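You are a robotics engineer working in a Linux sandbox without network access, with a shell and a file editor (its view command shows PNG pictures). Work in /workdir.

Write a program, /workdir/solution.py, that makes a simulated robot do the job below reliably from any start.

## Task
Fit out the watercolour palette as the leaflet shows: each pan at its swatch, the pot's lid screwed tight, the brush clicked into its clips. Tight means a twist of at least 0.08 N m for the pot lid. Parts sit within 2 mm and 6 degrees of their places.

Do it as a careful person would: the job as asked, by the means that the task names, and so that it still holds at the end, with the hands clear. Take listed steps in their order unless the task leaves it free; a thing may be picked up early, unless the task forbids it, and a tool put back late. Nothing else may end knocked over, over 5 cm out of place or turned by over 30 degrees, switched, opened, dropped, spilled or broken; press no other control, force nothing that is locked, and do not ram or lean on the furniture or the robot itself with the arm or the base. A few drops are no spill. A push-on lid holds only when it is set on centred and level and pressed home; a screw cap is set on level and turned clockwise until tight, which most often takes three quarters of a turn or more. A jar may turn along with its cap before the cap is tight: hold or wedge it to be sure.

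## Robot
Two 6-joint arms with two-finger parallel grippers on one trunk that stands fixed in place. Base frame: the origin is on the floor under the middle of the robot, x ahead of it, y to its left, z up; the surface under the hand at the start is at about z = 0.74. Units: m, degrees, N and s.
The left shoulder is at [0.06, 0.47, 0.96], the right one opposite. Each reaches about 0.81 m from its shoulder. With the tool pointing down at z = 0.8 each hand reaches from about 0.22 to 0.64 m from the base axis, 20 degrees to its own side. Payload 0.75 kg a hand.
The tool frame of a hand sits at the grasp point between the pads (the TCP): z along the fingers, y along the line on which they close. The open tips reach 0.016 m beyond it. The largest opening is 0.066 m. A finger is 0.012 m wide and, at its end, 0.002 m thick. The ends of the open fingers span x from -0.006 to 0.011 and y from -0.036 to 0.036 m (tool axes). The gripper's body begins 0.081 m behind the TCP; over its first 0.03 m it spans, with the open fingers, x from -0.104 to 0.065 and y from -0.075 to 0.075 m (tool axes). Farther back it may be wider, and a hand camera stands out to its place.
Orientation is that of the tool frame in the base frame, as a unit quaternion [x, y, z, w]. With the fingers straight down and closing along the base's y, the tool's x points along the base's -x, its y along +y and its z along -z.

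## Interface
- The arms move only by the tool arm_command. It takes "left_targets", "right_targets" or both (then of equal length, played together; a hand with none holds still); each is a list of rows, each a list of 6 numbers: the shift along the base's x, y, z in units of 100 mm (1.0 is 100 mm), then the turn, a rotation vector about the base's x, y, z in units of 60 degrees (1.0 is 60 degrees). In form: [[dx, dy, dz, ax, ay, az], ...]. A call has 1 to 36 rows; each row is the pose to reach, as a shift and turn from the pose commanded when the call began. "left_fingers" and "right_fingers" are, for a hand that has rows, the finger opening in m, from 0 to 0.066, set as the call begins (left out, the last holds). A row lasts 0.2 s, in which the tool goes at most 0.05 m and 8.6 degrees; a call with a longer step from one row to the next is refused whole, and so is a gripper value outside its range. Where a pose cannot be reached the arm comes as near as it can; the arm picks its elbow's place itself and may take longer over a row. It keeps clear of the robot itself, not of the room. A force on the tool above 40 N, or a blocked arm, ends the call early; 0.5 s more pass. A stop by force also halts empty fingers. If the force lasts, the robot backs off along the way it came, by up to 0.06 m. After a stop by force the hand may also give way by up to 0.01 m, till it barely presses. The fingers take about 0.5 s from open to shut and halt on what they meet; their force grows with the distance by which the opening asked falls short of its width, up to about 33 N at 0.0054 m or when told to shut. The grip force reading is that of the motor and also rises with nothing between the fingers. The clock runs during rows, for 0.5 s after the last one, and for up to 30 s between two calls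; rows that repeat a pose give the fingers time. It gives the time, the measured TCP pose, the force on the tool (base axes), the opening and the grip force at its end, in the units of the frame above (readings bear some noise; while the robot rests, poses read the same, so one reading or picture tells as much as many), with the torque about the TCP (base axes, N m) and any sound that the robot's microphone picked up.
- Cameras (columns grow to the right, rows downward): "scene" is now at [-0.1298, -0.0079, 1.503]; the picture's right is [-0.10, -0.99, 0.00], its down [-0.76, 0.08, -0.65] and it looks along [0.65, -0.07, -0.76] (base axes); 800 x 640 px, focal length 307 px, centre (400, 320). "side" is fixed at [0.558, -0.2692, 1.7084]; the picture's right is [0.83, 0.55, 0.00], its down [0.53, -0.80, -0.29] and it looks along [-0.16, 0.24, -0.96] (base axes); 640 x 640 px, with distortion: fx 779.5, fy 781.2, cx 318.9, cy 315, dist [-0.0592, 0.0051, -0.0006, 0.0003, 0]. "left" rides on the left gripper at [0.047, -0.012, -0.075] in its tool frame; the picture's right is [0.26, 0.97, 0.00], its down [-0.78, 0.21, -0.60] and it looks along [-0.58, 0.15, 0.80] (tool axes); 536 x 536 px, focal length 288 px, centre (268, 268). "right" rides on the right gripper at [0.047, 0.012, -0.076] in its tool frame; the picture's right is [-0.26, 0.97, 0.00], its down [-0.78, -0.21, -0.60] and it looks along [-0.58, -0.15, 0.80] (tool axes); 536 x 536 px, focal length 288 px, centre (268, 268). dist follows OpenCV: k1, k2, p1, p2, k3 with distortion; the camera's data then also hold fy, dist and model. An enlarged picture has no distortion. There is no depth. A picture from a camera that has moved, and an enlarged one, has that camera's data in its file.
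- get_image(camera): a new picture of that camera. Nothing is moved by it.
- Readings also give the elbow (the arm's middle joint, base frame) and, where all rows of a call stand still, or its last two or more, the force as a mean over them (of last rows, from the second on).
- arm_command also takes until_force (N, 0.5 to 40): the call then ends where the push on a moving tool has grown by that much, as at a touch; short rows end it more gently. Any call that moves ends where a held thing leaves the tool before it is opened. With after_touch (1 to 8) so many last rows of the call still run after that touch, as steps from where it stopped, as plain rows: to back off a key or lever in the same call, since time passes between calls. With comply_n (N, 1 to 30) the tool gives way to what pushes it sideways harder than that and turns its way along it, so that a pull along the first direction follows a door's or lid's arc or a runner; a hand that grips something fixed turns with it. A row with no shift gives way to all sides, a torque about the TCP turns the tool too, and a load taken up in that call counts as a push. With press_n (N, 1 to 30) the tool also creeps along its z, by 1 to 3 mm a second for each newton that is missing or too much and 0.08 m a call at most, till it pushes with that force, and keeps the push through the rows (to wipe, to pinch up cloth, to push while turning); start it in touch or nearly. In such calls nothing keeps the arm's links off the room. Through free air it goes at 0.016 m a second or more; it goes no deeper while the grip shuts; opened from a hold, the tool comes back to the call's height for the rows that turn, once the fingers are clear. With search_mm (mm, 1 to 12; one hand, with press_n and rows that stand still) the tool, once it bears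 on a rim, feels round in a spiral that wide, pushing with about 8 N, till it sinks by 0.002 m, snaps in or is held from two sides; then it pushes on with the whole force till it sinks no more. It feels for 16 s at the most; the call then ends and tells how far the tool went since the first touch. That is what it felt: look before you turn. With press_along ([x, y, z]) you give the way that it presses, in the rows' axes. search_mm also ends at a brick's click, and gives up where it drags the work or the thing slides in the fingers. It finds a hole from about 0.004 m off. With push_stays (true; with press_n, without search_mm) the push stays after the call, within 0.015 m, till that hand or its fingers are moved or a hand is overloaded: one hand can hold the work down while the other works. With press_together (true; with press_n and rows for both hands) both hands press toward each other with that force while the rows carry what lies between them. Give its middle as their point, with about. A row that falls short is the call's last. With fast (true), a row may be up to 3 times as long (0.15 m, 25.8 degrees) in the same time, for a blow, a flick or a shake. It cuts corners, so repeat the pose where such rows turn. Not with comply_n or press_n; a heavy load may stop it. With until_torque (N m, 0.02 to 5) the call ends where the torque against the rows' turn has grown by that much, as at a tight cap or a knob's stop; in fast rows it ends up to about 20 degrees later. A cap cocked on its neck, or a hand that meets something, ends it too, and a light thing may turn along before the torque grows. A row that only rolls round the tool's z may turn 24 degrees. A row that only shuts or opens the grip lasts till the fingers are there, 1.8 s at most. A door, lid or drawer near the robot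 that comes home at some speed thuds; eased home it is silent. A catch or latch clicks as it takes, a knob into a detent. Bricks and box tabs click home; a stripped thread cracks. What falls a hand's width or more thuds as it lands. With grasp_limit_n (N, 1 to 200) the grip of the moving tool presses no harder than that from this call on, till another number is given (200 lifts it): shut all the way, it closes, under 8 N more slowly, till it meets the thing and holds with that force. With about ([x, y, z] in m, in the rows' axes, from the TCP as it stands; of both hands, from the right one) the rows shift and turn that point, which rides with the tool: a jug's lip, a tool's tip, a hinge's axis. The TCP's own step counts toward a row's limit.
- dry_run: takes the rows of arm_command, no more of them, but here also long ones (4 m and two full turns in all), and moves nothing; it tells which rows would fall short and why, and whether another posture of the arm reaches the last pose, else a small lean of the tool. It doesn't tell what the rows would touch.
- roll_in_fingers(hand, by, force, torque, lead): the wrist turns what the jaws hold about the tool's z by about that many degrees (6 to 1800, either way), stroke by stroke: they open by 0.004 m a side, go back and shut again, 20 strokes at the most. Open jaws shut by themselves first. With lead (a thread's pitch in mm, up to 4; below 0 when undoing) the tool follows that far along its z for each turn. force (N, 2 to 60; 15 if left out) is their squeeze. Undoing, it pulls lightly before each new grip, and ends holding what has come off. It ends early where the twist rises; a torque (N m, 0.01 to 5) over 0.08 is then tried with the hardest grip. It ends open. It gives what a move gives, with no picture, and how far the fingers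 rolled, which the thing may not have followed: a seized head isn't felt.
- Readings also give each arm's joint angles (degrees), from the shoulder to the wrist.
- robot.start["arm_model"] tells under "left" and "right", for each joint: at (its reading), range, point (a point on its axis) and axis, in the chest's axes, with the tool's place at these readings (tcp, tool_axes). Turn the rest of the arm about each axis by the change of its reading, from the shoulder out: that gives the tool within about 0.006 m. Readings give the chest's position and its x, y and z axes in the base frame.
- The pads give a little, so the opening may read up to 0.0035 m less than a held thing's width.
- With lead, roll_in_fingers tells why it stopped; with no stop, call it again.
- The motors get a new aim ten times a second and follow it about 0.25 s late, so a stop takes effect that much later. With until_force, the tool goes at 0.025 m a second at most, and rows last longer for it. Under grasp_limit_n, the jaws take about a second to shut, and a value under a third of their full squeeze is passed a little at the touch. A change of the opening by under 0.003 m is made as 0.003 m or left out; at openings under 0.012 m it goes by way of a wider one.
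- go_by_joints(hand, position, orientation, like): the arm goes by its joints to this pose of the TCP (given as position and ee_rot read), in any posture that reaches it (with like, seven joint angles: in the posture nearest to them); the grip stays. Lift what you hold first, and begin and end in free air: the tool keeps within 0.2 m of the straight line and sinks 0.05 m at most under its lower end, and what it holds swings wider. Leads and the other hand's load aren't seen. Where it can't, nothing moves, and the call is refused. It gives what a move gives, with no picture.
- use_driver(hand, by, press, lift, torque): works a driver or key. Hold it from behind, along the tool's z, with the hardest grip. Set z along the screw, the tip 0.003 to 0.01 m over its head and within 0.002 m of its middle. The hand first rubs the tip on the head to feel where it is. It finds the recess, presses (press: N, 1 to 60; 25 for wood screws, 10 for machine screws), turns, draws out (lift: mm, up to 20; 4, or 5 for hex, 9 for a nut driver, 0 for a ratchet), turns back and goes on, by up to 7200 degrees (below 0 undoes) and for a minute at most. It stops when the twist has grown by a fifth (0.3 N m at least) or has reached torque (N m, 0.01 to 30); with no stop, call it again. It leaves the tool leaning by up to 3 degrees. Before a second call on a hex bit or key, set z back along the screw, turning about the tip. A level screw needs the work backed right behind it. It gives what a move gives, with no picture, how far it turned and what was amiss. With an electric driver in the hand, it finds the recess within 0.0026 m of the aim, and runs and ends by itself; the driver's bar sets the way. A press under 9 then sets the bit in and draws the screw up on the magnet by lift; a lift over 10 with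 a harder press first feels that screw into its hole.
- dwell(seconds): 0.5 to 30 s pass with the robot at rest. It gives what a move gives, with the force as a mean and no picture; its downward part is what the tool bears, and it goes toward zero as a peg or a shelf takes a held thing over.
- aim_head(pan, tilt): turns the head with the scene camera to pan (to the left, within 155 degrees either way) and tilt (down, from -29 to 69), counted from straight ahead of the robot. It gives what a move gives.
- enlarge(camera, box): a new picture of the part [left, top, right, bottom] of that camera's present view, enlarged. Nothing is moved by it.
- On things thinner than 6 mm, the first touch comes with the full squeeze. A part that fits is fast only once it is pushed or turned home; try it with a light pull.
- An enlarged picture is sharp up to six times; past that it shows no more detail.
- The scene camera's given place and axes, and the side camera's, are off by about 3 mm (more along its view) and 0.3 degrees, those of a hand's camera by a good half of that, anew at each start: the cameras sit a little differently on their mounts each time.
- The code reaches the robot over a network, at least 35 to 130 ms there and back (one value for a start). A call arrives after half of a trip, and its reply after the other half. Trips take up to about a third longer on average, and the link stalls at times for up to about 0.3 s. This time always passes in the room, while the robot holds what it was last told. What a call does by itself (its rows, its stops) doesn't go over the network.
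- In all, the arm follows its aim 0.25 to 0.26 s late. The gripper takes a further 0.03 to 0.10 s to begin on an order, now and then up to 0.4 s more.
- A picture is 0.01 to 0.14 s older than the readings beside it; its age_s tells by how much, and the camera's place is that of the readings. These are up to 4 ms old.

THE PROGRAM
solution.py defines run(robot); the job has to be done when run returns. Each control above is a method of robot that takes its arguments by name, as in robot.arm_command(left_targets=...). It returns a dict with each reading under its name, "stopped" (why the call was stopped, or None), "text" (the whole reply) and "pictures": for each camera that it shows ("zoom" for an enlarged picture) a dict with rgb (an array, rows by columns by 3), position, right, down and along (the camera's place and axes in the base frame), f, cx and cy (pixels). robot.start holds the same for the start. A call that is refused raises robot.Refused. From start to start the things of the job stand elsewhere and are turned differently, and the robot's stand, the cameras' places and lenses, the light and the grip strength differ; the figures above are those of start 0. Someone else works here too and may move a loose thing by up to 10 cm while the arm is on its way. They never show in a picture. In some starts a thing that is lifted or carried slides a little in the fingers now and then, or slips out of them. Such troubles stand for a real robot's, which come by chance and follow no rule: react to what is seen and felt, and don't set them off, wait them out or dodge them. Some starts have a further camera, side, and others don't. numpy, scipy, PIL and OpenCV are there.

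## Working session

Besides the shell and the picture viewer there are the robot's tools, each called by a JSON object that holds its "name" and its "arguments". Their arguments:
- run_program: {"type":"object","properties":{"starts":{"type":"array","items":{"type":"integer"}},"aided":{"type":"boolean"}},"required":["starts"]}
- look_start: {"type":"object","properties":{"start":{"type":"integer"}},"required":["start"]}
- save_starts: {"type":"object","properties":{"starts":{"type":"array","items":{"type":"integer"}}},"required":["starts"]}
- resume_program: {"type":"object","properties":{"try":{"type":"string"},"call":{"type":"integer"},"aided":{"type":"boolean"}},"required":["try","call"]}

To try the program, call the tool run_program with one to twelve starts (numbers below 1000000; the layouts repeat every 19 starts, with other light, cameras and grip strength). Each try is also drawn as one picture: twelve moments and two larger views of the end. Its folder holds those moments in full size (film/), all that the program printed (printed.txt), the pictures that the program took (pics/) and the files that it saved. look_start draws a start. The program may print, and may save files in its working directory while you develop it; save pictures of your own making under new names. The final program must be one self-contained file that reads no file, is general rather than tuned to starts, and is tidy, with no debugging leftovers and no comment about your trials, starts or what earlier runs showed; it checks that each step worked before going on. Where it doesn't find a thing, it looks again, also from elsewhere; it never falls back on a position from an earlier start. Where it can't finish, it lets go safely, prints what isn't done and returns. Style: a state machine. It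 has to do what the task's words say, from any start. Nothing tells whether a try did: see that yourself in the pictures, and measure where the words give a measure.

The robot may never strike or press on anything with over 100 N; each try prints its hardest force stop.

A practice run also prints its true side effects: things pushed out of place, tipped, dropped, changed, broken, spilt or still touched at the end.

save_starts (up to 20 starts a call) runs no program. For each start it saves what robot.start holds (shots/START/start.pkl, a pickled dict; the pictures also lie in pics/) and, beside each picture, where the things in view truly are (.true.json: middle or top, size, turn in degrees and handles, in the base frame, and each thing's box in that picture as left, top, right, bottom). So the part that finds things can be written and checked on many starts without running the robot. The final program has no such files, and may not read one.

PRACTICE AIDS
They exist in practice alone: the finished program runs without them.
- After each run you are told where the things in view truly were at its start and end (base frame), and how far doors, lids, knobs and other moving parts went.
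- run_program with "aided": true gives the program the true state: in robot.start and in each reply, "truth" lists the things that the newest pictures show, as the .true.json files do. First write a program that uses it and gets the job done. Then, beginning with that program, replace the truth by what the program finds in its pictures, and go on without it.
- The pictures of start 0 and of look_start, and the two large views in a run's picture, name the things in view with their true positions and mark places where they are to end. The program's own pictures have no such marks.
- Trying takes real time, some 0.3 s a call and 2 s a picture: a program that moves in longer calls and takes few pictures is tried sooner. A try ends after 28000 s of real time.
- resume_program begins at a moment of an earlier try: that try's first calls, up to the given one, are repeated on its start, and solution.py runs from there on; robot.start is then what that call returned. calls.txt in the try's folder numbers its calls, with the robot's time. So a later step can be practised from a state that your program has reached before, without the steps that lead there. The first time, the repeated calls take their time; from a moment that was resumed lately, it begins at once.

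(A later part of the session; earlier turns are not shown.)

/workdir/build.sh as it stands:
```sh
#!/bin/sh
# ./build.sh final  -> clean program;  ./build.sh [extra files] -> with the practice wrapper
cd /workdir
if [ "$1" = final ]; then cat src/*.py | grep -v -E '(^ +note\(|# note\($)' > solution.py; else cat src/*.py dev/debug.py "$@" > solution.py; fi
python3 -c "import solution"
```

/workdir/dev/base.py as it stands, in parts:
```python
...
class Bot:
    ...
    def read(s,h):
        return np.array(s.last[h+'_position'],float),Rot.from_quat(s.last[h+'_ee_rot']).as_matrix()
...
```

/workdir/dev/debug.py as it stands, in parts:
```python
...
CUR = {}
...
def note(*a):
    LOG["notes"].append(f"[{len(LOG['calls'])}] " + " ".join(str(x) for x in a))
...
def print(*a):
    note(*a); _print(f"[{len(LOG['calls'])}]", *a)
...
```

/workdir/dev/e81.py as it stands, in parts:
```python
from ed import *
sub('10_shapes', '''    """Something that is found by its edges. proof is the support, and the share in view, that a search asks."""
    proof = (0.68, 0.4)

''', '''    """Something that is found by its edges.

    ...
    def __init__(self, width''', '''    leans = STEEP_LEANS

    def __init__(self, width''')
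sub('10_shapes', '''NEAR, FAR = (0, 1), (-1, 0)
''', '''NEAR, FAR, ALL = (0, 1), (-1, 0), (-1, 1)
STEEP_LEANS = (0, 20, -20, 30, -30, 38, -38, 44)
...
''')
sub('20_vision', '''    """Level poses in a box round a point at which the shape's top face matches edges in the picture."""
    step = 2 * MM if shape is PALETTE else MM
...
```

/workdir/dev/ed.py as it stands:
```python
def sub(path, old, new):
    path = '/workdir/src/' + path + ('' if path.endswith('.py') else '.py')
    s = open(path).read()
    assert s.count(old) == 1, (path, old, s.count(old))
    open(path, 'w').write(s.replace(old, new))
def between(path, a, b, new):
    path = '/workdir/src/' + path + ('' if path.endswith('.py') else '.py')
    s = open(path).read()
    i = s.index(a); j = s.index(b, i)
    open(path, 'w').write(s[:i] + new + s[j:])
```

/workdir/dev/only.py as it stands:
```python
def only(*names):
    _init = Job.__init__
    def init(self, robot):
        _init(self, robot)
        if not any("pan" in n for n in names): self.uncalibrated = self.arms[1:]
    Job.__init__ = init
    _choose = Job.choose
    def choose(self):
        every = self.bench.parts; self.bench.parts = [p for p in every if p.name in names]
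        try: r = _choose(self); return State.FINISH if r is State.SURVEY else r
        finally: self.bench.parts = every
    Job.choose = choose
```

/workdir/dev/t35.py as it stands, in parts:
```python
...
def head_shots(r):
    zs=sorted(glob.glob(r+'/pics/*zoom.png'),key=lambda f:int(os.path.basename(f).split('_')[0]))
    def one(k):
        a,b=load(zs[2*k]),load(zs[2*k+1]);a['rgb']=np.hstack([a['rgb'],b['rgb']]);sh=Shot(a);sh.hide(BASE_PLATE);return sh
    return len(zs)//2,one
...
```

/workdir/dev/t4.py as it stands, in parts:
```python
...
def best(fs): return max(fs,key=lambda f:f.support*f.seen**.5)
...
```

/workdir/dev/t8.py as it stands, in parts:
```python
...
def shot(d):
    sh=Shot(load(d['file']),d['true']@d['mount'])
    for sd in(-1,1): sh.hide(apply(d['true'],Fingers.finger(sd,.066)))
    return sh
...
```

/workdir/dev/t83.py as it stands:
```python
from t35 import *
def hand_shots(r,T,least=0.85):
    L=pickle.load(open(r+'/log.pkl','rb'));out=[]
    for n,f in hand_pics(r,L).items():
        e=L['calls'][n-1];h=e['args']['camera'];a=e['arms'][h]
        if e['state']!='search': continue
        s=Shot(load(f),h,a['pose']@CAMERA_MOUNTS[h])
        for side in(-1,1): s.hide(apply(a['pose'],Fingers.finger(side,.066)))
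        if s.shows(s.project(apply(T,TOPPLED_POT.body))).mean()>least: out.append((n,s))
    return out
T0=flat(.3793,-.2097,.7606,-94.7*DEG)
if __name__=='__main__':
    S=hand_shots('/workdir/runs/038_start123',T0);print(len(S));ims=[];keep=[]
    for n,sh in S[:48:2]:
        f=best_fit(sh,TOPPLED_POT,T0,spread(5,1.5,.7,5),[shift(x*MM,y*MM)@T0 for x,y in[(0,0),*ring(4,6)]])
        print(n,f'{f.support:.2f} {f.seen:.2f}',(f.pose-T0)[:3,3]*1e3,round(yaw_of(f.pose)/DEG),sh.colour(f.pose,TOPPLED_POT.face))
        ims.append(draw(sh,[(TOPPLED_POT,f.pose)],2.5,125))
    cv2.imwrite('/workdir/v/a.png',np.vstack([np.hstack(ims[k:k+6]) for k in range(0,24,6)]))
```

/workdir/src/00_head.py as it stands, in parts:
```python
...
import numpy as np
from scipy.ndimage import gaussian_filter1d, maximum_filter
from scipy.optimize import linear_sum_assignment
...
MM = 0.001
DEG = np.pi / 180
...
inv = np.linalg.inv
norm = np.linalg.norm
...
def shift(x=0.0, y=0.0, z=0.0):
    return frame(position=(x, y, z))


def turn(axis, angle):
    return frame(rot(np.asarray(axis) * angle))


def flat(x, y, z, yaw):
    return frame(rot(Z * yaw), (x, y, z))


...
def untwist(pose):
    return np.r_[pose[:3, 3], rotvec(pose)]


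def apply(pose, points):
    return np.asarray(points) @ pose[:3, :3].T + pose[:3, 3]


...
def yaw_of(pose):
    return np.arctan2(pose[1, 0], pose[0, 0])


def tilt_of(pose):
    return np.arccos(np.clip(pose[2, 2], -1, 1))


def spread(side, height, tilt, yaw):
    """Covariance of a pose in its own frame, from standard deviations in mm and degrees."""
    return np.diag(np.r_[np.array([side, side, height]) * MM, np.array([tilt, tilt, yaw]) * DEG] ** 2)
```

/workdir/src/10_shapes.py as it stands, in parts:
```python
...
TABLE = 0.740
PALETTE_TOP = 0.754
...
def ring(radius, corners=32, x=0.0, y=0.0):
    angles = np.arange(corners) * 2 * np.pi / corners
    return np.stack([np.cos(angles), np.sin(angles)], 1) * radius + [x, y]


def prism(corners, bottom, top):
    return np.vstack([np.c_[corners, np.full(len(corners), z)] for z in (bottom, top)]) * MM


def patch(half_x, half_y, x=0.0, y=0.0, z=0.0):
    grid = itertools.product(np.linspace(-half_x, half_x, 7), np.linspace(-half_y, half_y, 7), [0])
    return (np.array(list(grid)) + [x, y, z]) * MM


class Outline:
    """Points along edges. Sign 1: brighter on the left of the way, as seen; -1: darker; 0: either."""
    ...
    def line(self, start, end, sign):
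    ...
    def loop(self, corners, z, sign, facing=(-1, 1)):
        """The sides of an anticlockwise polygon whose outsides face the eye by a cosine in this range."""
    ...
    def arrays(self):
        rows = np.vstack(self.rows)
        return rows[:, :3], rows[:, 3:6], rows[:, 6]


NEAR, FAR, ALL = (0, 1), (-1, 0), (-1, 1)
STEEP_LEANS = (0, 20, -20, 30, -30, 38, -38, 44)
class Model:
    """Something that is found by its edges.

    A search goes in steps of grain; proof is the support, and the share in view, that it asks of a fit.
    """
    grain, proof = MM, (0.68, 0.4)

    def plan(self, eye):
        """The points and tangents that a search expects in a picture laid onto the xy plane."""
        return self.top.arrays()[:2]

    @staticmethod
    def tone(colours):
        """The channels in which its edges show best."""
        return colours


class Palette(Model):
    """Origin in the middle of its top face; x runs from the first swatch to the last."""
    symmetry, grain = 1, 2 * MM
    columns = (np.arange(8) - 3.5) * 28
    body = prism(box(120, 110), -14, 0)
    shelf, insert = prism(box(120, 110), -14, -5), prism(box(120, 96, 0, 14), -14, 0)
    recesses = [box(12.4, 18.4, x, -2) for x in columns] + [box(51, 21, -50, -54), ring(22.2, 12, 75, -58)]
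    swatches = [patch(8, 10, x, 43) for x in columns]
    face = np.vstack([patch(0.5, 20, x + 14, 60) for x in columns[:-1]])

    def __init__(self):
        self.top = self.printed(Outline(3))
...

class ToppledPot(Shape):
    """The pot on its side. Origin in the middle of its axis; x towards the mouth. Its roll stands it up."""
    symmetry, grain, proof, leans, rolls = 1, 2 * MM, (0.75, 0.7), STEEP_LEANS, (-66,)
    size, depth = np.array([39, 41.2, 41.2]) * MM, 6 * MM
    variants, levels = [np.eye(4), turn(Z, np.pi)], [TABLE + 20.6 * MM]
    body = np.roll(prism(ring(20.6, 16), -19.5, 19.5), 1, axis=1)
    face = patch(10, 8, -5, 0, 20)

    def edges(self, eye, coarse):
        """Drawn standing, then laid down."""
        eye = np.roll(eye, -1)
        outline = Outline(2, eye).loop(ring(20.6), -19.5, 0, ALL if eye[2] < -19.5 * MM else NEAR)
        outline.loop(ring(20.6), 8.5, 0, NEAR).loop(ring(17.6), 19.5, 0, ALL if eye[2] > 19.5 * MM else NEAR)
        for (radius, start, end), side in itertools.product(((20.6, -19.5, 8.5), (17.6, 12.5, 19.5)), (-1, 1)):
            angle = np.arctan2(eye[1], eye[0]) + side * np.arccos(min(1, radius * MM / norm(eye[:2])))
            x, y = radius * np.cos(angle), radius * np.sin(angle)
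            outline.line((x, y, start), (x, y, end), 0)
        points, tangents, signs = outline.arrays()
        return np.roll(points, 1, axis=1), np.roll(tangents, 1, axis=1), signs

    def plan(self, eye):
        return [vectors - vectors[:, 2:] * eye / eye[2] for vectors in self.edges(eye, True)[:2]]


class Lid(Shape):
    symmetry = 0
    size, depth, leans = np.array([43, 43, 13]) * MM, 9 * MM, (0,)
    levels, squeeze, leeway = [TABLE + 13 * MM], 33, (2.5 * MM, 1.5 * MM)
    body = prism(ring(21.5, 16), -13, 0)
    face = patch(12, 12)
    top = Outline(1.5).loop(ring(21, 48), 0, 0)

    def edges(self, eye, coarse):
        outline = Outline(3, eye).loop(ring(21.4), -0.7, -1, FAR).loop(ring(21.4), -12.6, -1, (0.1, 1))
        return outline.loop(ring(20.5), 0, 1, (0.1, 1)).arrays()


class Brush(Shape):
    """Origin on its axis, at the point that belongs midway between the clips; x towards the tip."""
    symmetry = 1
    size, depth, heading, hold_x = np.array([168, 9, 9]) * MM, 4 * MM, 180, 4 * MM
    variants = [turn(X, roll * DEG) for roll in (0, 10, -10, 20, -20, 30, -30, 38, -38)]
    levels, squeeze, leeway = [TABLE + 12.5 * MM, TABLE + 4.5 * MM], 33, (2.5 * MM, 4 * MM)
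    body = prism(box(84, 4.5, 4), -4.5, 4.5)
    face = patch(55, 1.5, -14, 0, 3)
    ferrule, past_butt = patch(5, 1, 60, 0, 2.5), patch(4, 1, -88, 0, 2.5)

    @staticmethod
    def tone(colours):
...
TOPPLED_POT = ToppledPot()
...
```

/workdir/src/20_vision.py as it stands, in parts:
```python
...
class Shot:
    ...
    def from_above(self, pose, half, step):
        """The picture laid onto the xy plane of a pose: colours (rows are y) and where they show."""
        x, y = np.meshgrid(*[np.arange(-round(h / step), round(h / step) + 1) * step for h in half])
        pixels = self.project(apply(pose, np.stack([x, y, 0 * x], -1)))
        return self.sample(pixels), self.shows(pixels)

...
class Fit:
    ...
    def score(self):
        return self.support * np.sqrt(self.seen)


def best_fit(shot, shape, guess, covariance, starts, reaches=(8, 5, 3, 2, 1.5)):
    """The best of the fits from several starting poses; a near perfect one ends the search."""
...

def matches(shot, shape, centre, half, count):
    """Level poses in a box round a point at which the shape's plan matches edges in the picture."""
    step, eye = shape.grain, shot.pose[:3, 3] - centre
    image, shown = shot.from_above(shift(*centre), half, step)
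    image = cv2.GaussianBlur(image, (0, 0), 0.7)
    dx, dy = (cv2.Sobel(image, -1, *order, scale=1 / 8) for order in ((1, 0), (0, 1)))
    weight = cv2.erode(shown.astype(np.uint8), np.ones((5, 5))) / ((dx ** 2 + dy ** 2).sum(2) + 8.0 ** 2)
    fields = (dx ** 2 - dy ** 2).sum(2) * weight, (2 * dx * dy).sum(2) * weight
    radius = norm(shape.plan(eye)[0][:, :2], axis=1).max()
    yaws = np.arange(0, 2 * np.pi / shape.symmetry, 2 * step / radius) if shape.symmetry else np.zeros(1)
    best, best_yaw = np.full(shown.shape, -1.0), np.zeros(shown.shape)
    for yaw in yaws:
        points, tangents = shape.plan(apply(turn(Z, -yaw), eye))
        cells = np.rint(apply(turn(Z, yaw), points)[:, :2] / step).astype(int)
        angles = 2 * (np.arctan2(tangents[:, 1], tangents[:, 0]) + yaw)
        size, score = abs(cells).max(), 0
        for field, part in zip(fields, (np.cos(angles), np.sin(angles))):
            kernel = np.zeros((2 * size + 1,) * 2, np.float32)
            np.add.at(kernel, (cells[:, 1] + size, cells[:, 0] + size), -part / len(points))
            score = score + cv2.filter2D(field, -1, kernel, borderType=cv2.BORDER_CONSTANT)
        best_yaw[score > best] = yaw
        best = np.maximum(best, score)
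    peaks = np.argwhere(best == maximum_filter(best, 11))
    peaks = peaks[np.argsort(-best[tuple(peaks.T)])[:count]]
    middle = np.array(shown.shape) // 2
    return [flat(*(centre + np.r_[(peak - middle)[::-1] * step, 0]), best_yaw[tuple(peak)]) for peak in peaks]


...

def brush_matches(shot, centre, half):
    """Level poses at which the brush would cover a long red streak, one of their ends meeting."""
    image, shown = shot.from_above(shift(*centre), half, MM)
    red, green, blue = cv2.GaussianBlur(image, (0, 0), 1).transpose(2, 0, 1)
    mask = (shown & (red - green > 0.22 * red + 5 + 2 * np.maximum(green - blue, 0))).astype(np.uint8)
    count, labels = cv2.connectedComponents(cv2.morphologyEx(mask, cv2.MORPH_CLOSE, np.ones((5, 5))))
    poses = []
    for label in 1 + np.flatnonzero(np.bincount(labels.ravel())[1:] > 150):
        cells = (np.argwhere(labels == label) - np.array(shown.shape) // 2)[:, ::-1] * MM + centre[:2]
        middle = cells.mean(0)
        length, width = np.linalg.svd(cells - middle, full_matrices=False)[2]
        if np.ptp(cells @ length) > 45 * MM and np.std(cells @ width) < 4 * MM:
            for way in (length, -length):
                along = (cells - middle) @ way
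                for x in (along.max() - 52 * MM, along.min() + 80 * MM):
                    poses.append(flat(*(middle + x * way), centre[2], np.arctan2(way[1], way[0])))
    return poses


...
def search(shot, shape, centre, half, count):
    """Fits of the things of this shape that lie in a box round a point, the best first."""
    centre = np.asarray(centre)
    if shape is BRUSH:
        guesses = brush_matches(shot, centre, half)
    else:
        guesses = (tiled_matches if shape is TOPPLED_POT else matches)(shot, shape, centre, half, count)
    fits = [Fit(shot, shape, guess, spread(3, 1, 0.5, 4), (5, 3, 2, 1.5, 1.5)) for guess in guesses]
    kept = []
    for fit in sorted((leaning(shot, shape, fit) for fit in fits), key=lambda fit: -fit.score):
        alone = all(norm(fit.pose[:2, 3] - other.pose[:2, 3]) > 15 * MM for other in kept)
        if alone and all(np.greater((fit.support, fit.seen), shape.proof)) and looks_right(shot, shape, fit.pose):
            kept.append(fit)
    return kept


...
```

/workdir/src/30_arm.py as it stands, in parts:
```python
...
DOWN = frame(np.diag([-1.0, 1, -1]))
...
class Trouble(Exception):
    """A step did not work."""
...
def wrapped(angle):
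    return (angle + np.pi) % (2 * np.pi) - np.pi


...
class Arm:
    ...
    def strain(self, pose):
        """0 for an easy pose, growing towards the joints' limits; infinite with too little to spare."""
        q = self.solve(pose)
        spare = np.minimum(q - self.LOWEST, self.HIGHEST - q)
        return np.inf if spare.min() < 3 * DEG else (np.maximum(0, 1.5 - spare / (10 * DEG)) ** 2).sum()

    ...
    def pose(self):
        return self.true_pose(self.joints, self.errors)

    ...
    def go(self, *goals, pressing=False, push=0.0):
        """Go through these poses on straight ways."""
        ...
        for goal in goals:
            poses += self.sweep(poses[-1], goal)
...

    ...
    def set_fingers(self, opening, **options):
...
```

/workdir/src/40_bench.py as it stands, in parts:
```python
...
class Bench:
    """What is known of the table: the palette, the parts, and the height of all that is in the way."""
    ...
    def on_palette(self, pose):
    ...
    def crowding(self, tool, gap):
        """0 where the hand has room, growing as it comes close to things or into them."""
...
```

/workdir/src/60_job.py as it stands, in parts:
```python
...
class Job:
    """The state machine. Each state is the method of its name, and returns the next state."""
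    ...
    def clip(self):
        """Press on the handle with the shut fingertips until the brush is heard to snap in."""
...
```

```bash
cd /workdir/dev && cp ../src_bak_038/20_vision.py /tmp/v38.py && cat > e82.py <<'EOF'
from ed import *
old=open('/tmp/v38.py').read()
between('20_vision','def matches(','def brush_matches(', old[old.index('def matches('):old.index('def brush_matches(')])
sub('10_shapes', '''    """Something that is found by its edges.

    A search goes in steps of grain; proof is the support, and the share in view, that it asks of a fit.
    """
    grain, proof = MM, (0.68, 0.4)

    def plan(self, eye):
        """The points and tangents that a search expects in a picture laid onto the xy plane."""
        return self.top.arrays()[:2]

''','''    """Something that is found by its edges. proof is the support, and the share in view, that a search asks."""
    proof = (0.68, 0.4)

''')
sub('10_shapes', '''    symmetry, grain = 1, 2 * MM
''', '''    symmetry = 1
''')
sub('10_shapes','NEAR, FAR, ALL = (0, 1), (-1, 0), (-1, 1)','NEAR, FAR = (0, 1), (-1, 0)')
between('10_shapes','class ToppledPot(','class Lid(','''class ToppledPot(Shape):
    """The pot on its side. Origin in the middle of its axis; x towards the mouth. Its roll stands it up."""
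    symmetry, proof, leans, rolls = 1, (0.68, 0.7), STEEP_LEANS, (-66,)
    size, depth = np.array([39, 41.2, 41.2]) * MM, 6 * MM
    variants, levels = [np.eye(4), turn(Z, np.pi)], [TABLE + 20.6 * MM]
    body = np.roll(prism(ring(20.6, 16), -19.5, 19.5), 1, axis=1)
    face = patch(10, 8, -5, 0, 20)

    def edges(self, eye, coarse):
        """Drawn standing, then laid down."""
        eye = np.roll(eye, -1)
        rise = eye[2] / norm(eye[:2])
        outline = Outline(2, eye).loop(ring(19.6 if rise < -0.3 else 20.6), -19.3, 0, (0.2, 1))
        outline.loop(ring(20.6), 8.5, 0, (0.2, 1))
        if eye[2] > 25 * MM:
            outline.loop(ring(15.4), 19.5, 0)
        else:
            outline.loop(ring(17.6), 19.5, 0, (0.2, 1))
        flanks = [(20.6, -18.5, 8.5), (17.6, 13, 19.5)][:1 if rise < -0.5 else 2]
        for (radius, start, end), side in itertools.product(flanks, (-1, 1)):
            angle = np.arctan2(eye[1], eye[0]) + side * np.arccos(min(1, radius * MM / norm(eye[:2])))
            x, y = radius * np.cos(angle), radius * np.sin(angle)
            outline.line((x, y, start), (x, y, end), 0)
        points, tangents, signs = outline.arrays()
        return np.roll(points, 1, axis=1), np.roll(tangents, 1, axis=1), signs


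''')
sub('20_vision','''def brush_matches(shot, centre, half):''','''def gleam_matches(shot, centre, half, count):
    """Level poses at which a toppled pot would explain a patch of parallel grey streaks, the gleam on its side."""
    image, shown = shot.from_above(shift(*centre + 13 * MM * Z), half, MM)
    image = cv2.GaussianBlur(image, (0, 0), 1.5)
    dy, dx = np.gradient(image.mean(2))
    grey = shown & (np.ptp(image, axis=2) < 0.18 * image.max(2))
    streaks = gaussian_filter(grey * (dy - 1j * dx) ** 2 / (dx ** 2 + dy ** 2 + 2 ** 2), 9)
    peaks = np.argwhere((abs(streaks) == maximum_filter(abs(streaks), 15)) & (abs(streaks) > 0.2))
    peaks = peaks[np.argsort(-abs(streaks[tuple(peaks.T)]))[:count]]
    middle = np.array(shown.shape) // 2
    return [flat(*(centre + np.r_[(peak - middle)[::-1] + offset, 0] * MM), np.angle(streaks[tuple(peak)]) / 2 + end)
            for peak in peaks for offset in [(0, 0), *ring(5, 6)] for end in (0, np.pi)]


def brush_matches(shot, centre, half):''')
sub('20_vision','''    else:
        guesses = (tiled_matches if shape is TOPPLED_POT else matches)(shot, shape, centre, half, count)
''','''    elif shape is TOPPLED_POT:
        guesses = gleam_matches(shot, centre, half, count)
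    else:
        guesses = matches(shot, shape, centre, half, count)
''')
sub('00_head','import gaussian_filter1d,','import gaussian_filter, gaussian_filter1d,')
EOF
python3 e82.py && cat > t85.py <<'EOF'
from t83 import *
S=[s for n,s in hand_shots('/workdir/runs/038_start123',T0)];n,one=head_shots('/workdir/runs/038_start123');H=[one(k) for k in range(2,n)]
def sc(shot,centre,half):
    image, shown = shot.from_above(shift(*centre + 13 * MM * Z), half, MM)
    image = cv2.GaussianBlur(image, (0, 0), 1.5)
    dy, dx = np.gradient(image.mean(2))
    grey = shown & (np.ptp(image, axis=2) < 0.18 * image.max(2))
    return abs(gaussian_filter(grey * (dy - 1j * dx) ** 2 / (dx ** 2 + dy ** 2 + 2 ** 2), 9))
for sh in H[:4]+S[::2]:
    f=best_fit(sh,TOPPLED_POT,T0,spread(5,1.5,.7,5),[shift(x*MM,y*MM)@T0 for x,y in[(0,0),*ring(4,6)]])
    eye=apply(inv(f.pose),sh.pose[:3,3]);psi=np.arctan2(eye[0],norm(eye[1:]))/DEG
    c,h=(np.r_[Bench.MIDDLE,.7606],(.26,.48)) if sh.camera=='scene' else (np.r_[.36,-.18,.7606],(.13,.15))
    g=gleam_matches(sh,c,h,30)[::14];d=[norm((p-f.pose)[:2,3]) for p in g];k=int(np.argmin(d))
    t=time.process_time();fs=search(sh,TOPPLED_POT,c,h,4)
    print(f'{sh.camera} psi {psi:4.0f} sup {f.support:.2f} rank {k}/{len(g)} off',untwist(inv(f.pose)@g[k])[:2]*1e3,f'{wrapped(2*(yaw_of(g[k])-yaw_of(f.pose)))/2/DEG:.0f} s {sc(sh,T0[:3,3],(.04,.04))[25:55,25:55].max():.2f} {time.process_time()-t:.1f}s',[(f'{x.support:.2f}',round(norm((x.pose-f.pose)[:2,3])*1e3),round(yaw_of(x.pose)/DEG)) for x in fs])
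a=(sc(H[0],np.r_[Bench.MIDDLE,.7606],(.26,.48))*400).clip(0,255).astype(np.uint8)
cv2.imwrite('/workdir/v/a.png',np.hstack([np.dstack([a]*3),H[0].from_above(shift(*Bench.MIDDLE,.77),(.26,.48),MM)[0][:,:,::-1]]).astype(np.uint8))
EOF
python3 t85.py
```

```text
scene psi  -10 sup 0.88 rank 0/30 off [-0.25 -8.1 ] -0 s 0.67 1.5s [('0.88', 1, -94)]
scene psi  -10 sup 0.85 rank 0/30 off [ 0.29 -6.91] 0 s 0.66 1.3s [('0.86', 3, -93)]
scene psi  -10 sup 0.89 rank 0/30 off [ 0.37 -6.54] -1 s 0.66 1.3s [('0.88', 0, -93)]
scene psi  -11 sup 0.94 rank 0/30 off [ 0.68 -7.94] -2 s 0.68 1.2s [('0.90', 1, -93)]
right psi   32 sup 0.86 rank 0/5 off [-7.   -8.15] -1 s 0.50 1.2s []
right psi  -18 sup 0.71 rank 0/12 off [ 2.45 -4.11] 0 s 0.63 1.3s [('0.68', 0, -95)]
right psi    2 sup 0.88 rank 0/9 off [-2.3  -2.92] 1 s 0.63 1.3s [('0.88', 0, -94)]
right psi   30 sup 0.91 rank 0/19 off [-7.5  -5.63] -2 s 0.52 1.4s [('0.89', 1, -94)]
right psi  -13 sup 0.84 rank 0/11 off [ 0.99 -2.56] -0 s 0.64 1.3s [('0.83', 0, -94)]
right psi   48 sup 0.93 rank 0/19 off [-9.98 -1.49] 1 s 0.53 1.2s [('0.93', 2, -94)]
right psi   13 sup 0.92 rank 0/15 off [-2.63 -8.52] 1 s 0.50 1.1s [('0.91', 0, -94)]
right psi   11 sup 0.89 rank 0/16 off [-2.72 -6.02] 3 s 0.61 1.2s [('0.89', 0, -95)]
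right psi   44 sup 0.91 rank 2/19 off [-10.47   1.02] 1 s 0.52 1.2s [('0.90', 0, -94)]
right psi   10 sup 0.87 rank 1/18 off [-1.17  1.49] 2 s 0.50 1.2s [('0.89', 0, -94)]
left psi  -40 sup 0.77 rank 0/2 off [ 6.05 -0.34] -0 s 0.65 0.6s [('0.77', 0, -94)]
right psi   30 sup 0.90 rank 0/8 off [-7.32 -3.92] 1 s 0.53 1.1s [('0.93', 1, -94)]
right psi   25 sup 0.93 rank 1/6 off [-6.03 -1.84] 4 s 0.51 1.2s [('0.92', 0, -94)]
left psi  -55 sup 0.84 rank 0/14 off [10.02 -1.13] 1 s 0.58 1.2s [('0.84', 1, -94)]
right psi   19 sup 0.91 rank 0/12 off [-4.63 -1.32] 5 s 0.49 1.2s [('0.92', 0, -94)]
left psi  -49 sup 0.82 rank 0/3 off [9.55 1.27] -1 s 0.66 1.0s [('0.87', 2, -94)]
right psi   24 sup 0.93 rank 0/5 off [-5.89 -4.37] -0 s 0.50 1.1s [('0.93', 0, -94)]
left psi  -62 sup 0.75 rank 0/7 off [10.63  1.72] -2 s 0.50 1.2s [('0.88', 6, -96), ('0.73', 190, 180)]
left psi  -58 sup 0.78 rank 0/12 off [7.55 0.64] -2 s 0.55 1.3s [('0.78', 4, -96)]
left psi  -67 sup 0.91 rank 6/17 off [11.23  2.75] -0 s 0.36 1.2s []
right psi   -2 sup 0.89 rank 0/8 off [-1.53 -0.13] 3 s 0.66 1.2s [('0.88', 1, -94)]
right psi   18 sup 0.93 rank 0/11 off [-4.   -7.36] -2 s 0.46 1.1s [('0.95', 1, -94)]
right psi  -21 sup 0.83 rank 0/12 off [ 1.29 -5.54] -1 s 0.62 1.2s [('0.83', 1, -94)]
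right psi  -29 sup 0.90 rank 0/4 off [ 1.4  -0.45] -0 s 0.66 1.1s [('0.90', 1, -94)]
left psi  -63 sup 0.82 rank 0/19 off [10.9  -0.56] -3 s 0.51 1.2s [('0.88', 8, -92)]
right psi    9 sup 0.82 rank 0/3 off [-2.47 -3.46] 2 s 0.59 0.9s [('0.83', 0, -94)]
right psi  -36 sup 0.83 rank 0/15 off [ 3.62 -1.25] 0 s 0.69 1.2s [('0.85', 1, -93)]
left psi  -63 sup 0.89 rank 1/12 off [9.43 2.07] -3 s 0.46 1.2s [('0.96', 7, -95)]
left psi  -59 sup 0.90 rank 0/14 off [10.95  0.36] -3 s 0.52 1.2s [('0.85', 3, -94)]
right psi   35 sup 0.91 rank 0/5 off [-7.74 -6.29] -2 s 0.49 1.2s [('0.78', 10, 84)]
right psi   -2 sup 0.88 rank 0/16 off [-0.85 -4.37] -0 s 0.64 1.3s [('0.89', 0, -95)]
right psi  -35 sup 0.80 rank 0/13 off [ 2.39 -2.02] 0 s 0.64 1.2s [('0.77', 1, -94)]
left psi  -54 sup 0.80 rank 0/9 off [10.43  0.09] -1 s 0.62 1.2s [('0.78', 2, -94)]
right psi  -18 sup 0.80 rank 0/8 off [ 0.48 -1.78] 2 s 0.64 1.1s [('0.81', 0, -95)]
right psi  -17 sup 0.88 rank 0/5 off [ 1.2  -1.85] 3 s 0.62 1.2s [('0.91', 0, -95)]
right psi   35 sup 0.93 rank 0/23 off [-8.22 -7.39] -1 s 0.47 1.1s [('0.92', 1, -95)]
right psi  -10 sup 0.65 rank 0/5 off [ 0.54 -4.95] 1 s 0.63 1.1s []
left psi  -44 sup 0.76 rank 0/14 off [ 7.66 -0.05] -1 s 0.65 1.2s [('0.77', 1, -94)]
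right psi  -33 sup 0.89 rank 0/11 off [2.4 0.5] -0 s 0.70 1.3s [('0.90', 0, -94)]
```

View /workdir/v/a.png

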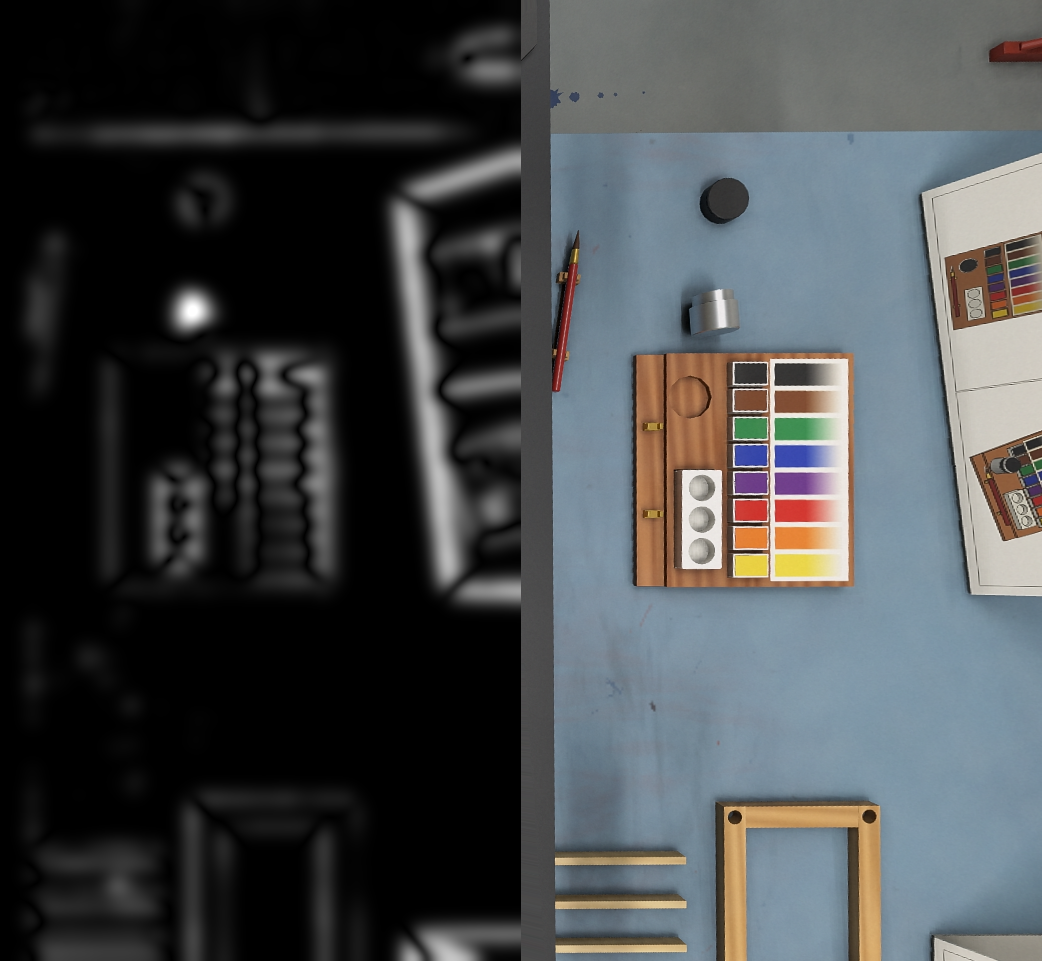

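```bash
cd /workdir/dev && cat > e83.py <<'EOF'
from ed import *
sub('20_vision','''    peaks = np.argwhere((abs(streaks) == maximum_filter(abs(streaks), 15)) & (abs(streaks) > 0.2))
    peaks = peaks[np.argsort(-abs(streaks[tuple(peaks.T)]))[:count]]
    middle = np.array(shown.shape) // 2
    return [flat(*(centre + np.r_[(peak - middle)[::-1] + offset, 0] * MM), np.angle(streaks[tuple(peak)]) / 2 + end)
            for peak in peaks for offset in [(0, 0), *ring(5, 6)] for end in (0, np.pi)]
''','''    return [shift(x * MM, y * MM) @ flat(*centre + offset * MM, np.angle(streaks[cell]) / 2 + end)
            for cell, offset in peaks(abs(streaks), 25, count) if abs(streaks[cell]) > 0.3
            for x, y in [(0, 0), *ring(5, 6), *ring(10, 10)] for end in (0, np.pi)]
''')
sub('20_vision','''    peaks = np.argwhere(best == maximum_filter(best, 11))
    peaks = peaks[np.argsort(-best[tuple(peaks.T)])[:count]]
    middle = np.array(shown.shape) // 2
    return [flat(*(centre + np.r_[(peak - middle)[::-1] * step, 0]), best_yaw[tuple(peak)]) for peak in peaks]
''','''    return [flat(*centre + offset * step, best_yaw[cell]) for cell, offset in peaks(best, 11, count)]
''')
sub('20_vision','''def matches(''','''def peaks(score, window, count):
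    """The highest local maxima of a map: their cells, and their offsets from its middle as x, y, 0."""
    cells = np.argwhere(score == maximum_filter(score, window))
    cells = cells[np.argsort(-score[tuple(cells.T)])[:count]]
    return [(tuple(cell), np.r_[(cell - np.array(score.shape) // 2)[::-1], 0]) for cell in cells]


def matches(''')
sub('10_shapes','''    symmetry, proof, leans, rolls = 1, (0.68, 0.7), STEEP_LEANS, (-66,)
''','''    symmetry, rivals, proof, leans, rolls = 1, 8, (0.68, 0.7), STEEP_LEANS, (-66,)
''')
EOF
python3 e83.py; sed -i 's/\[::14\]/[::34]/; s/search(sh,TOPPLED_POT,c,h,4)/search(sh,TOPPLED_POT,c,h,8)/' t85.py; python3 t85.py | cut -c1-200; cat x12.py
```

```text
scene psi  -10 sup 0.88 rank 0/19 off [-0.25 -8.1 ] -0 s 0.67 5.2s [('0.90', 0, -94)]
scene psi  -10 sup 0.85 rank 0/20 off [ 0.29 -6.91] 0 s 0.66 5.4s [('0.88', 3, -95)]
scene psi  -10 sup 0.89 rank 0/24 off [ 0.37 -6.54] -1 s 0.66 5.7s [('0.89', 0, -93)]
scene psi  -11 sup 0.94 rank 0/21 off [ 0.68 -7.94] -2 s 0.68 5.0s [('0.92', 0, -93)]
right psi   32 sup 0.86 rank 0/2 off [-7.   -8.15] -1 s 0.50 1.5s [('0.86', 1, -94)]
right psi  -18 sup 0.71 rank 0/5 off [ 2.45 -4.11] 0 s 0.63 3.8s [('0.70', 0, -95)]
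right psi    2 sup 0.88 rank 0/4 off [-2.3  -2.92] 1 s 0.63 2.8s [('0.88', 0, -94)]
right psi   30 sup 0.91 rank 0/8 off [-7.5  -5.63] -2 s 0.52 5.5s [('0.91', 1, -94)]
right psi  -13 sup 0.84 rank 0/4 off [ 0.99 -2.56] -0 s 0.64 2.9s [('0.83', 0, -94)]
right psi   48 sup 0.93 rank 0/7 off [-9.98 -1.49] 1 s 0.53 5.5s [('0.93', 2, -94)]
right psi   13 sup 0.92 rank 0/5 off [-2.63 -8.52] 1 s 0.50 3.8s [('0.91', 0, -94)]
right psi   11 sup 0.89 rank 0/6 off [-2.72 -6.02] 3 s 0.61 4.5s [('0.89', 0, -95)]
right psi   44 sup 0.91 rank 2/8 off [-10.47   1.02] 1 s 0.52 6.0s [('0.90', 0, -94)]
right psi   10 sup 0.87 rank 1/5 off [-1.17  1.49] 2 s 0.50 3.4s [('0.89', 0, -94), ('0.71', 181, 0)]
left psi  -40 sup 0.77 rank 0/1 off [ 6.05 -0.34] -0 s 0.65 0.7s [('0.77', 0, -94)]
right psi   30 sup 0.90 rank 0/2 off [-7.32 -3.92] 1 s 0.53 1.6s [('0.93', 1, -94)]
right psi   25 sup 0.93 rank 1/4 off [-6.03 -1.84] 4 s 0.51 2.9s [('0.92', 0, -94)]
left psi  -55 sup 0.84 rank 0/5 off [10.02 -1.13] 1 s 0.58 3.4s [('0.84', 1, -94)]
right psi   19 sup 0.91 rank 0/7 off [-4.63 -1.32] 5 s 0.49 4.8s [('0.92', 0, -94)]
left psi  -49 sup 0.82 rank 0/1 off [9.55 1.27] -1 s 0.66 0.8s [('0.87', 2, -94)]
right psi   24 sup 0.93 rank 0/2 off [-5.89 -4.37] -0 s 0.50 1.4s [('0.93', 0, -94)]
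left psi  -62 sup 0.75 rank 0/2 off [10.63  1.72] -2 s 0.50 1.5s [('0.88', 12, -95)]
left psi  -58 sup 0.78 rank 0/6 off [7.55 0.64] -2 s 0.55 4.3s [('0.78', 4, -96), ('0.72', 114, 179)]
left psi  -67 sup 0.91 rank 6/8 off [11.23  2.75] -0 s 0.36 5.6s [('0.94', 12, -92), ('0.86', 110, -1)]
right psi   -2 sup 0.89 rank 0/4 off [-1.53 -0.13] 3 s 0.66 3.0s [('0.90', 2, -93)]
right psi   18 sup 0.93 rank 0/4 off [-4.   -7.36] -2 s 0.46 3.1s [('0.95', 1, -94)]
right psi  -21 sup 0.83 rank 0/5 off [ 1.29 -5.54] -1 s 0.62 3.4s [('0.83', 1, -94), ('0.71', 176, 90)]
right psi  -29 sup 0.90 rank 0/2 off [ 1.4  -0.45] -0 s 0.66 1.5s [('0.90', 1, -94)]
left psi  -63 sup 0.82 rank 0/6 off [10.9  -0.56] -3 s 0.51 4.7s [('0.88', 8, -92)]
right psi    9 sup 0.82 rank 0/2 off [-2.47 -3.46] 2 s 0.59 1.4s [('0.83', 0, -94)]
right psi  -36 sup 0.83 rank 0/6 off [ 3.62 -1.25] 0 s 0.69 4.0s [('0.85', 1, -93)]
left psi  -63 sup 0.89 rank 1/5 off [9.43 2.07] -3 s 0.46 3.0s [('0.96', 7, -95)]
left psi  -59 sup 0.90 rank 0/6 off [10.95  0.36] -3 s 0.52 3.9s [('0.89', 7, -97)]
right psi   35 sup 0.91 rank 0/4 off [-7.74 -6.29] -2 s 0.49 2.8s [('0.91', 1, -94)]
right psi   -2 sup 0.88 rank 0/3 off [-0.85 -4.37] -0 s 0.64 2.3s [('0.89', 0, -95)]
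right psi  -35 sup 0.80 rank 0/4 off [ 2.39 -2.02] 0 s 0.64 2.8s [('0.77', 1, -94)]
left psi  -54 sup 0.80 rank 0/5 off [10.43  0.09] -1 s 0.62 3.6s [('0.80', 1, -94)]
right psi  -18 sup 0.80 rank 0/5 off [ 0.48 -1.78] 2 s 0.64 3.4s [('0.81', 0, -95)]
right psi  -17 sup 0.88 rank 0/4 off [ 1.2  -1.85] 3 s 0.62 2.8s [('0.91', 0, -95)]
right psi   35 sup 0.93 rank 0/4 off [-8.22 -7.39] -1 s 0.47 2.7s [('0.92', 1, -95)]
right psi  -10 sup 0.65 rank 0/3 off [ 0.54 -4.95] 1 s 0.63 2.0s []
left psi  -44 sup 0.76 rank 0/4 off [ 7.66 -0.05] -1 s 0.65 3.0s [('0.78', 2, -94)]
right psi  -33 sup 0.89 rank 0/4 off [2.4 0.5] -0 s 0.70 2.5s [('0.91', 1, -94)]
# practice: let pans fall tipped over, to test the righting
_travel = Job.travel
def travel(self, arm, goal):
    if "rng" not in CUR:
        rng = CUR["rng"] = np.random.default_rng(int(abs(self.link.robot.start["left_position"][0] * 1e4) + self.link.robot.start["pictures"]["scene"]["rgb"].sum() % 1000))
        CUR["drop"] = {f"pan {k}" for k in rng.choice(np.arange(1, 6), 3, replace=False)}
    if not (arm.held and arm.held.name in CUR["drop"] and CUR["state"] == "insert"):
        return _travel(self, arm, goal)
    CUR["drop"].discard(arm.held.name)
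    rng = CUR["rng"]
    a, b = (arm.pose @ arm.in_hand)[:3, 3], (goal @ arm.in_hand)[:3, 3]
    for _ in range(3000):
        p = a + (b - a) * rng.uniform(0.1, 1) + rng.normal(0, 0.015, 3); p[2] = (PALETTE_TOP if self.bench.on_palette(shift(*p)) else TABLE) + rng.uniform(0.025, 0.045)
        pose = flat(*p, rng.uniform(0, 6.28)) @ turn(Y, rng.choice([-1, 1]) * rng.uniform(75 if _ < 1500 else 60, 100) * DEG) @ inv(arm.in_hand)
        if arm.strain(pose) < 1 and self.bench.crowding(pose, 0.066) < 1 and tilt_of(pose @ DOWN) < 75 * DEG:
            break
    else:
        return _travel(self, arm, goal)
    _travel(self, arm, pose)
    note("DROP", arm.held.name, apply(inv(self.bench.palette), (arm.pose @ arm.in_hand)[:3, 3]) / MM)
    arm.set_fingers(0.066)
    arm.go(shift(z=0.04) @ arm.pose)
    arm.set_fingers(0)
    raise Trouble(f"dropped {arm.held.name}")
Job.travel = travel
only(*[f"pan {k}" for k in range(1, 6)])
```

```bash
cd /workdir && cat > dev/x13.py <<'EOF'
# practice: let the pot fall tipped over, to test the righting
_travel = Job.travel
def travel(self, arm, goal):
    if "rng" not in CUR:
        rng = CUR["rng"] = np.random.default_rng(int(abs(self.link.robot.start["left_position"][0] * 1e4) + self.link.robot.start["pictures"]["scene"]["rgb"].sum() % 1000))
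        CUR["drop"] = 2
    if not (arm.held and arm.held.name == "pot" and CUR["drop"] and CUR["state"] == "insert"):
        return _travel(self, arm, goal)
    CUR["drop"] -= 1
    rng = CUR["rng"]
    a, b = (arm.pose @ arm.in_hand)[:3, 3], (goal @ arm.in_hand)[:3, 3]
    for _ in range(3000):
        p = a + (b - a) * rng.uniform(0.1, 1) + rng.normal(0, 0.015, 3); p[2] = (PALETTE_TOP if self.bench.on_palette(shift(*p)) else TABLE) + rng.uniform(0.042, 0.052)
        pose = flat(*p, rng.uniform(0, 6.28)) @ turn(Y, rng.choice([-1, 1]) * rng.uniform(58, 80) * DEG) @ inv(arm.in_hand)
        if arm.strain(pose) < 1 and self.bench.crowding(pose, 0.066) < 1 and tilt_of(pose @ DOWN) < 75 * DEG:
            break
    else:
        return _travel(self, arm, goal)
    _travel(self, arm, pose)
    note("DROP", arm.held.name, apply(inv(self.bench.palette), (arm.pose @ arm.in_hand)[:3, 3]) / MM)
    arm.set_fingers(0.066)
    arm.go(shift(z=0.04) @ arm.pose)
    arm.set_fingers(0)
    raise Trouble(f"dropped {arm.held.name}")
Job.travel = travel
only("pot", "no pan")
EOF
./build.sh dev/only.py dev/x13.py
```

```text
(no output)
```

{"name": "run_program", "arguments": {"starts": [0,2,3,4,5,6]}}

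```text
start 0: the simulator could not run this start; take another

start 2: the simulator could not run this start; take another

start 3: the simulator could not run this start; take another

start 4: the simulator could not run this start; take another

start 5: the program did not end by itself; ended at 22535 s after 20296 calls; force stops 0; side effects: wc pot is still touched; picture: runs/039_start5/film.png
truly, at the start (base frame, m): watercolour palette middle [0.44, -0.095, 0.748], turned -100.0 degrees; paint pan middle [0.431, 0.214, 0.747], turned -78.0 degrees; paint pan middle [0.485, 0.126, 0.747], turned 88.0 degrees; paint pan middle [0.595, 0.203, 0.747], turned 88.0 degrees; paint pan middle [0.264, 0.019, 0.747], turned -144.0 degrees; paint pan middle [0.278, 0.08, 0.747], turned -116.0 degrees; paint pan middle [0.585, 0.101, 0.747], turned -146.0 degrees; paint pan middle [0.332, 0.146, 0.747], turned -113.0 degrees; paint pan middle [0.468, 0.076, 0.747], turned -81.0 degrees; mixing dish middle [0.563, -0.328, 0.748], turned -119.0 degrees; water pot middle [0.384, -0.296, 0.759], turned -77.0 degrees; pot lid middle [0.281, -0.359, 0.746], turned 13.0 degrees; travel brush middle [0.252, -0.177, 0.752], turned -115.0 degrees; brush rest middle [0.254, -0.174, 0.746], turned -115.0 degrees; mould rib middle [0.282, 0.355, 0.747], turned -90.0 degrees; mould rib middle [0.282, 0.4, 0.747], turned -90.0 degrees
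truly, at the end (base frame, m): watercolour palette middle [0.44, -0.095, 0.748], turned -100.0 degrees; paint pan middle [0.431, 0.214, 0.747], turned -78.0 degrees; paint pan middle [0.485, 0.126, 0.747], turned 88.0 degrees; paint pan middle [0.595, 0.203, 0.747], turned 88.0 degrees; paint pan middle [0.264, 0.019, 0.747], turned -144.0 degrees; paint pan middle [0.278, 0.08, 0.747], turned -116.0 degrees; paint pan middle [0.585, 0.101, 0.747], turned -146.0 degrees; paint pan middle [0.332, 0.146, 0.747], turned -113.0 degrees; paint pan middle [0.468, 0.076, 0.747], turned -81.0 degrees; mixing dish middle [0.563, -0.328, 0.748], turned -119.0 degrees; water pot middle [0.438, -0.323, 0.76], turned -73.0 degrees; pot lid middle [0.281, -0.359, 0.746], turned 13.0 degrees; travel brush middle [0.252, -0.177, 0.752], turned -115.0 degrees; mould rib middle [0.282, 0.4, 0.747], turned -90.0 degrees; mould rib middle [0.282, 0.445, 0.747], turned -90.0 degrees; mould rib middle [0.282, 0.355, 0.747], turned -90.0 degrees

start 6: the program did not end by itself; ended at 22244 s after 21267 calls; force stops 0; side effects: none; picture: runs/039_start6/film.png
truly, at the start (base frame, m): watercolour palette middle [0.424, -0.055, 0.748], turned -91.0 degrees; paint pan middle [0.57, 0.1, 0.747], turned 91.0 degrees; paint pan middle [0.252, 0.009, 0.747], turned 26.0 degrees; paint pan middle [0.564, 0.198, 0.747], turned 104.0 degrees; paint pan middle [0.228, 0.118, 0.747], turned 97.0 degrees; paint pan middle [0.447, 0.206, 0.747], turned 159.0 degrees; paint pan middle [0.499, 0.129, 0.747], turned -14.0 degrees; paint pan middle [0.22, 0.188, 0.747], turned -107.0 degrees; paint pan middle [0.354, 0.115, 0.747], turned -130.0 degrees; mixing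 dish middle [0.507, -0.243, 0.748], turned -178.0 degrees; water pot middle [0.24, -0.117, 0.759], turned 161.0 degrees; pot lid middle [0.364, -0.289, 0.746], turned 94.0 degrees; travel brush middle [0.241, -0.277, 0.752], turned -105.0 degrees; brush rest middle [0.243, -0.274, 0.746], turned -105.0 degrees; mould rib middle [0.282, 0.355, 0.747], turned -90.0 degrees; mould rib middle [0.282, 0.4, 0.747], turned -90.0 degrees
truly, at the end (base frame, m): watercolour palette middle [0.424, -0.055, 0.748], turned -91.0 degrees; paint pan middle [0.57, 0.1, 0.747], turned 91.0 degrees; paint pan middle [0.252, 0.009, 0.747], turned 26.0 degrees; paint pan middle [0.564, 0.198, 0.747], turned 104.0 degrees; paint pan middle [0.228, 0.118, 0.747], turned 97.0 degrees; paint pan middle [0.447, 0.206, 0.747], turned 159.0 degrees; paint pan middle [0.499, 0.129, 0.747], turned -14.0 degrees; paint pan middle [0.22, 0.188, 0.747], turned -107.0 degrees; paint pan middle [0.354, 0.115, 0.747], turned -130.0 degrees; mixing dish middle [0.507, -0.243, 0.748], turned -178.0 degrees; water pot middle [0.436, -0.32, 0.76], turned -15.0 degrees; pot lid middle [0.364, -0.289, 0.746], turned 94.0 degrees; travel brush middle [0.241, -0.277, 0.752], turned -105.0 degrees; brush rest middle [0.243, -0.274, 0.746], turned -105.0 degrees; mould rib middle [0.282, 0.445, 0.747], turned -90.0 degrees; mould rib middle [0.282, 0.4, 0.747], turned -90.0 degrees
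```

```bash
cd /workdir; ls runs | tail -8; ls runs/039_start5 runs/039_start6; for s in 5 6; do echo == $s; head -c 1500 runs/039_start$s/printed.txt; wc -l runs/039_start$s/calls.txt; sed -n 1,110p runs/039_start$s/calls.txt | cut -c1-110 | awk 'NR>40' | head -70; done; df -h /workdir | tail -1; du -sh runs/039*
```

```text
038_start122
038_start123
039_start0
039_start2
039_start3
039_start4
039_start5
039_start6
runs/039_start5:
calls.txt
film
film.png
pics
printed.txt
solution.py

runs/039_start6:
calls.txt
film
film.png
pics
printed.txt
solution.py
== 5
20296 runs/039_start5/calls.txt
41 88.6 s arm_command
42 89.6 s arm_command
43 90.6 s arm_command
44 91.6 s arm_command
45 92.7 s arm_command
46 93.7 s arm_command
47 94.7 s arm_command
48 95.8 s arm_command
49 96.8 s arm_command
50 98.0 s arm_command
51 99.6 s arm_command
52 101.4 s arm_command
53 101.5 s get_image
54 102.7 s arm_command
55 102.8 s get_image
56 104.0 s arm_command
57 105.4 s arm_command
58 107.2 s arm_command
59 108.2 s arm_command
60 109.3 s arm_command
61 110.3 s arm_command
62 111.3 s arm_command
63 112.4 s arm_command
64 113.4 s arm_command
65 114.5 s arm_command
66 115.7 s arm_command
67 117.2 s arm_command
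68 119.1 s arm_command
69 119.2 s get_image
70 120.3 s arm_command
71 120.5 s get_image
72 121.6 s arm_command
73 123.0 s arm_command
74 124.9 s arm_command
75 125.9 s arm_command
76 126.9 s arm_command
77 127.9 s arm_command
78 129.0 s arm_command
79 130.0 s arm_command
80 131.0 s arm_command
81 132.1 s arm_command
82 133.3 s arm_command
83 134.8 s arm_command
84 136.6 s arm_command
85 136.8 s get_image
86 137.9 s arm_command
87 138.9 s arm_command
88 139.1 s get_image
89 140.2 s arm_command
90 141.6 s arm_command
91 143.4 s arm_command
92 144.4 s arm_command
93 145.5 s arm_command
94 146.5 s arm_command
95 147.5 s arm_command
96 148.6 s arm_command
97 149.6 s arm_command
98 150.8 s arm_command
99 152.3 s arm_command
100 154.2 s arm_command
101 154.3 s get_image
102 155.4 s arm_command
103 155.6 s get_image
104 156.7 s arm_command
105 158.3 s arm_command
106 160.1 s arm_command
107 161.2 s arm_command
108 162.2 s arm_command
109 163.2 s arm_command
110 164.2 s arm_command
== 6
21267 runs/039_start6/calls.txt
41 90.9 s arm_command
42 92.7 s arm_command
43 93.7 s arm_command
44 94.7 s arm_command
45 95.6 s arm_command
46 96.6 s arm_command
47 97.6 s arm_command
48 98.6 s arm_command
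49 99.9 s arm_command
50 101.1 s arm_command
51 102.6 s arm_command
52 104.3 s arm_command
53 104.4 s get_image
54 105.5 s arm_command
55 105.6 s get_image
56 106.6 s arm_command
57 107.8 s arm_command
58 109.5 s arm_command
59 110.5 s arm_command
60 111.5 s arm_command
61 112.5 s arm_command
62 113.5 s arm_command
63 114.5 s arm_command
64 115.4 s arm_command
65 116.7 s arm_command
66 117.9 s arm_command
67 119.3 s arm_command
68 121.1 s arm_command
69 121.2 s get_image
70 122.2 s arm_command
71 122.3 s get_image
72 123.3 s arm_command
73 124.3 s arm_command
74 125.5 s arm_command
75 127.2 s arm_command
76 128.2 s arm_command
77 129.2 s arm_command
78 130.2 s arm_command
79 131.2 s arm_command
80 132.1 s arm_command
81 133.1 s arm_command
82 134.4 s arm_command
83 135.6 s arm_command
84 136.8 s arm_command
85 138.6 s arm_command
86 138.6 s get_image
87 139.7 s arm_command
88 139.8 s get_image
89 140.9 s arm_command
90 142.2 s arm_command
91 144.0 s arm_command
92 145.0 s arm_command
93 146.0 s arm_command
94 146.9 s arm_command
95 147.9 s arm_command
96 148.9 s arm_command
97 149.9 s arm_command
98 150.8 s arm_command
99 151.8 s arm_command
100 153.0 s arm_command
101 154.4 s arm_command
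102 156.2 s arm_command
103 156.2 s get_image
104 157.3 s arm_command
105 157.4 s get_image
106 158.5 s arm_command
107 159.8 s arm_command
108 161.6 s arm_command
109 162.6 s arm_command
110 163.6 s arm_command
/dev/vda        252G   14G   68G  17% /
1.2G	runs/039_start0
1017M	runs/039_start2
1.2G	runs/039_start3
925M	runs/039_start4
909M	runs/039_start5
975M	runs/039_start6
```

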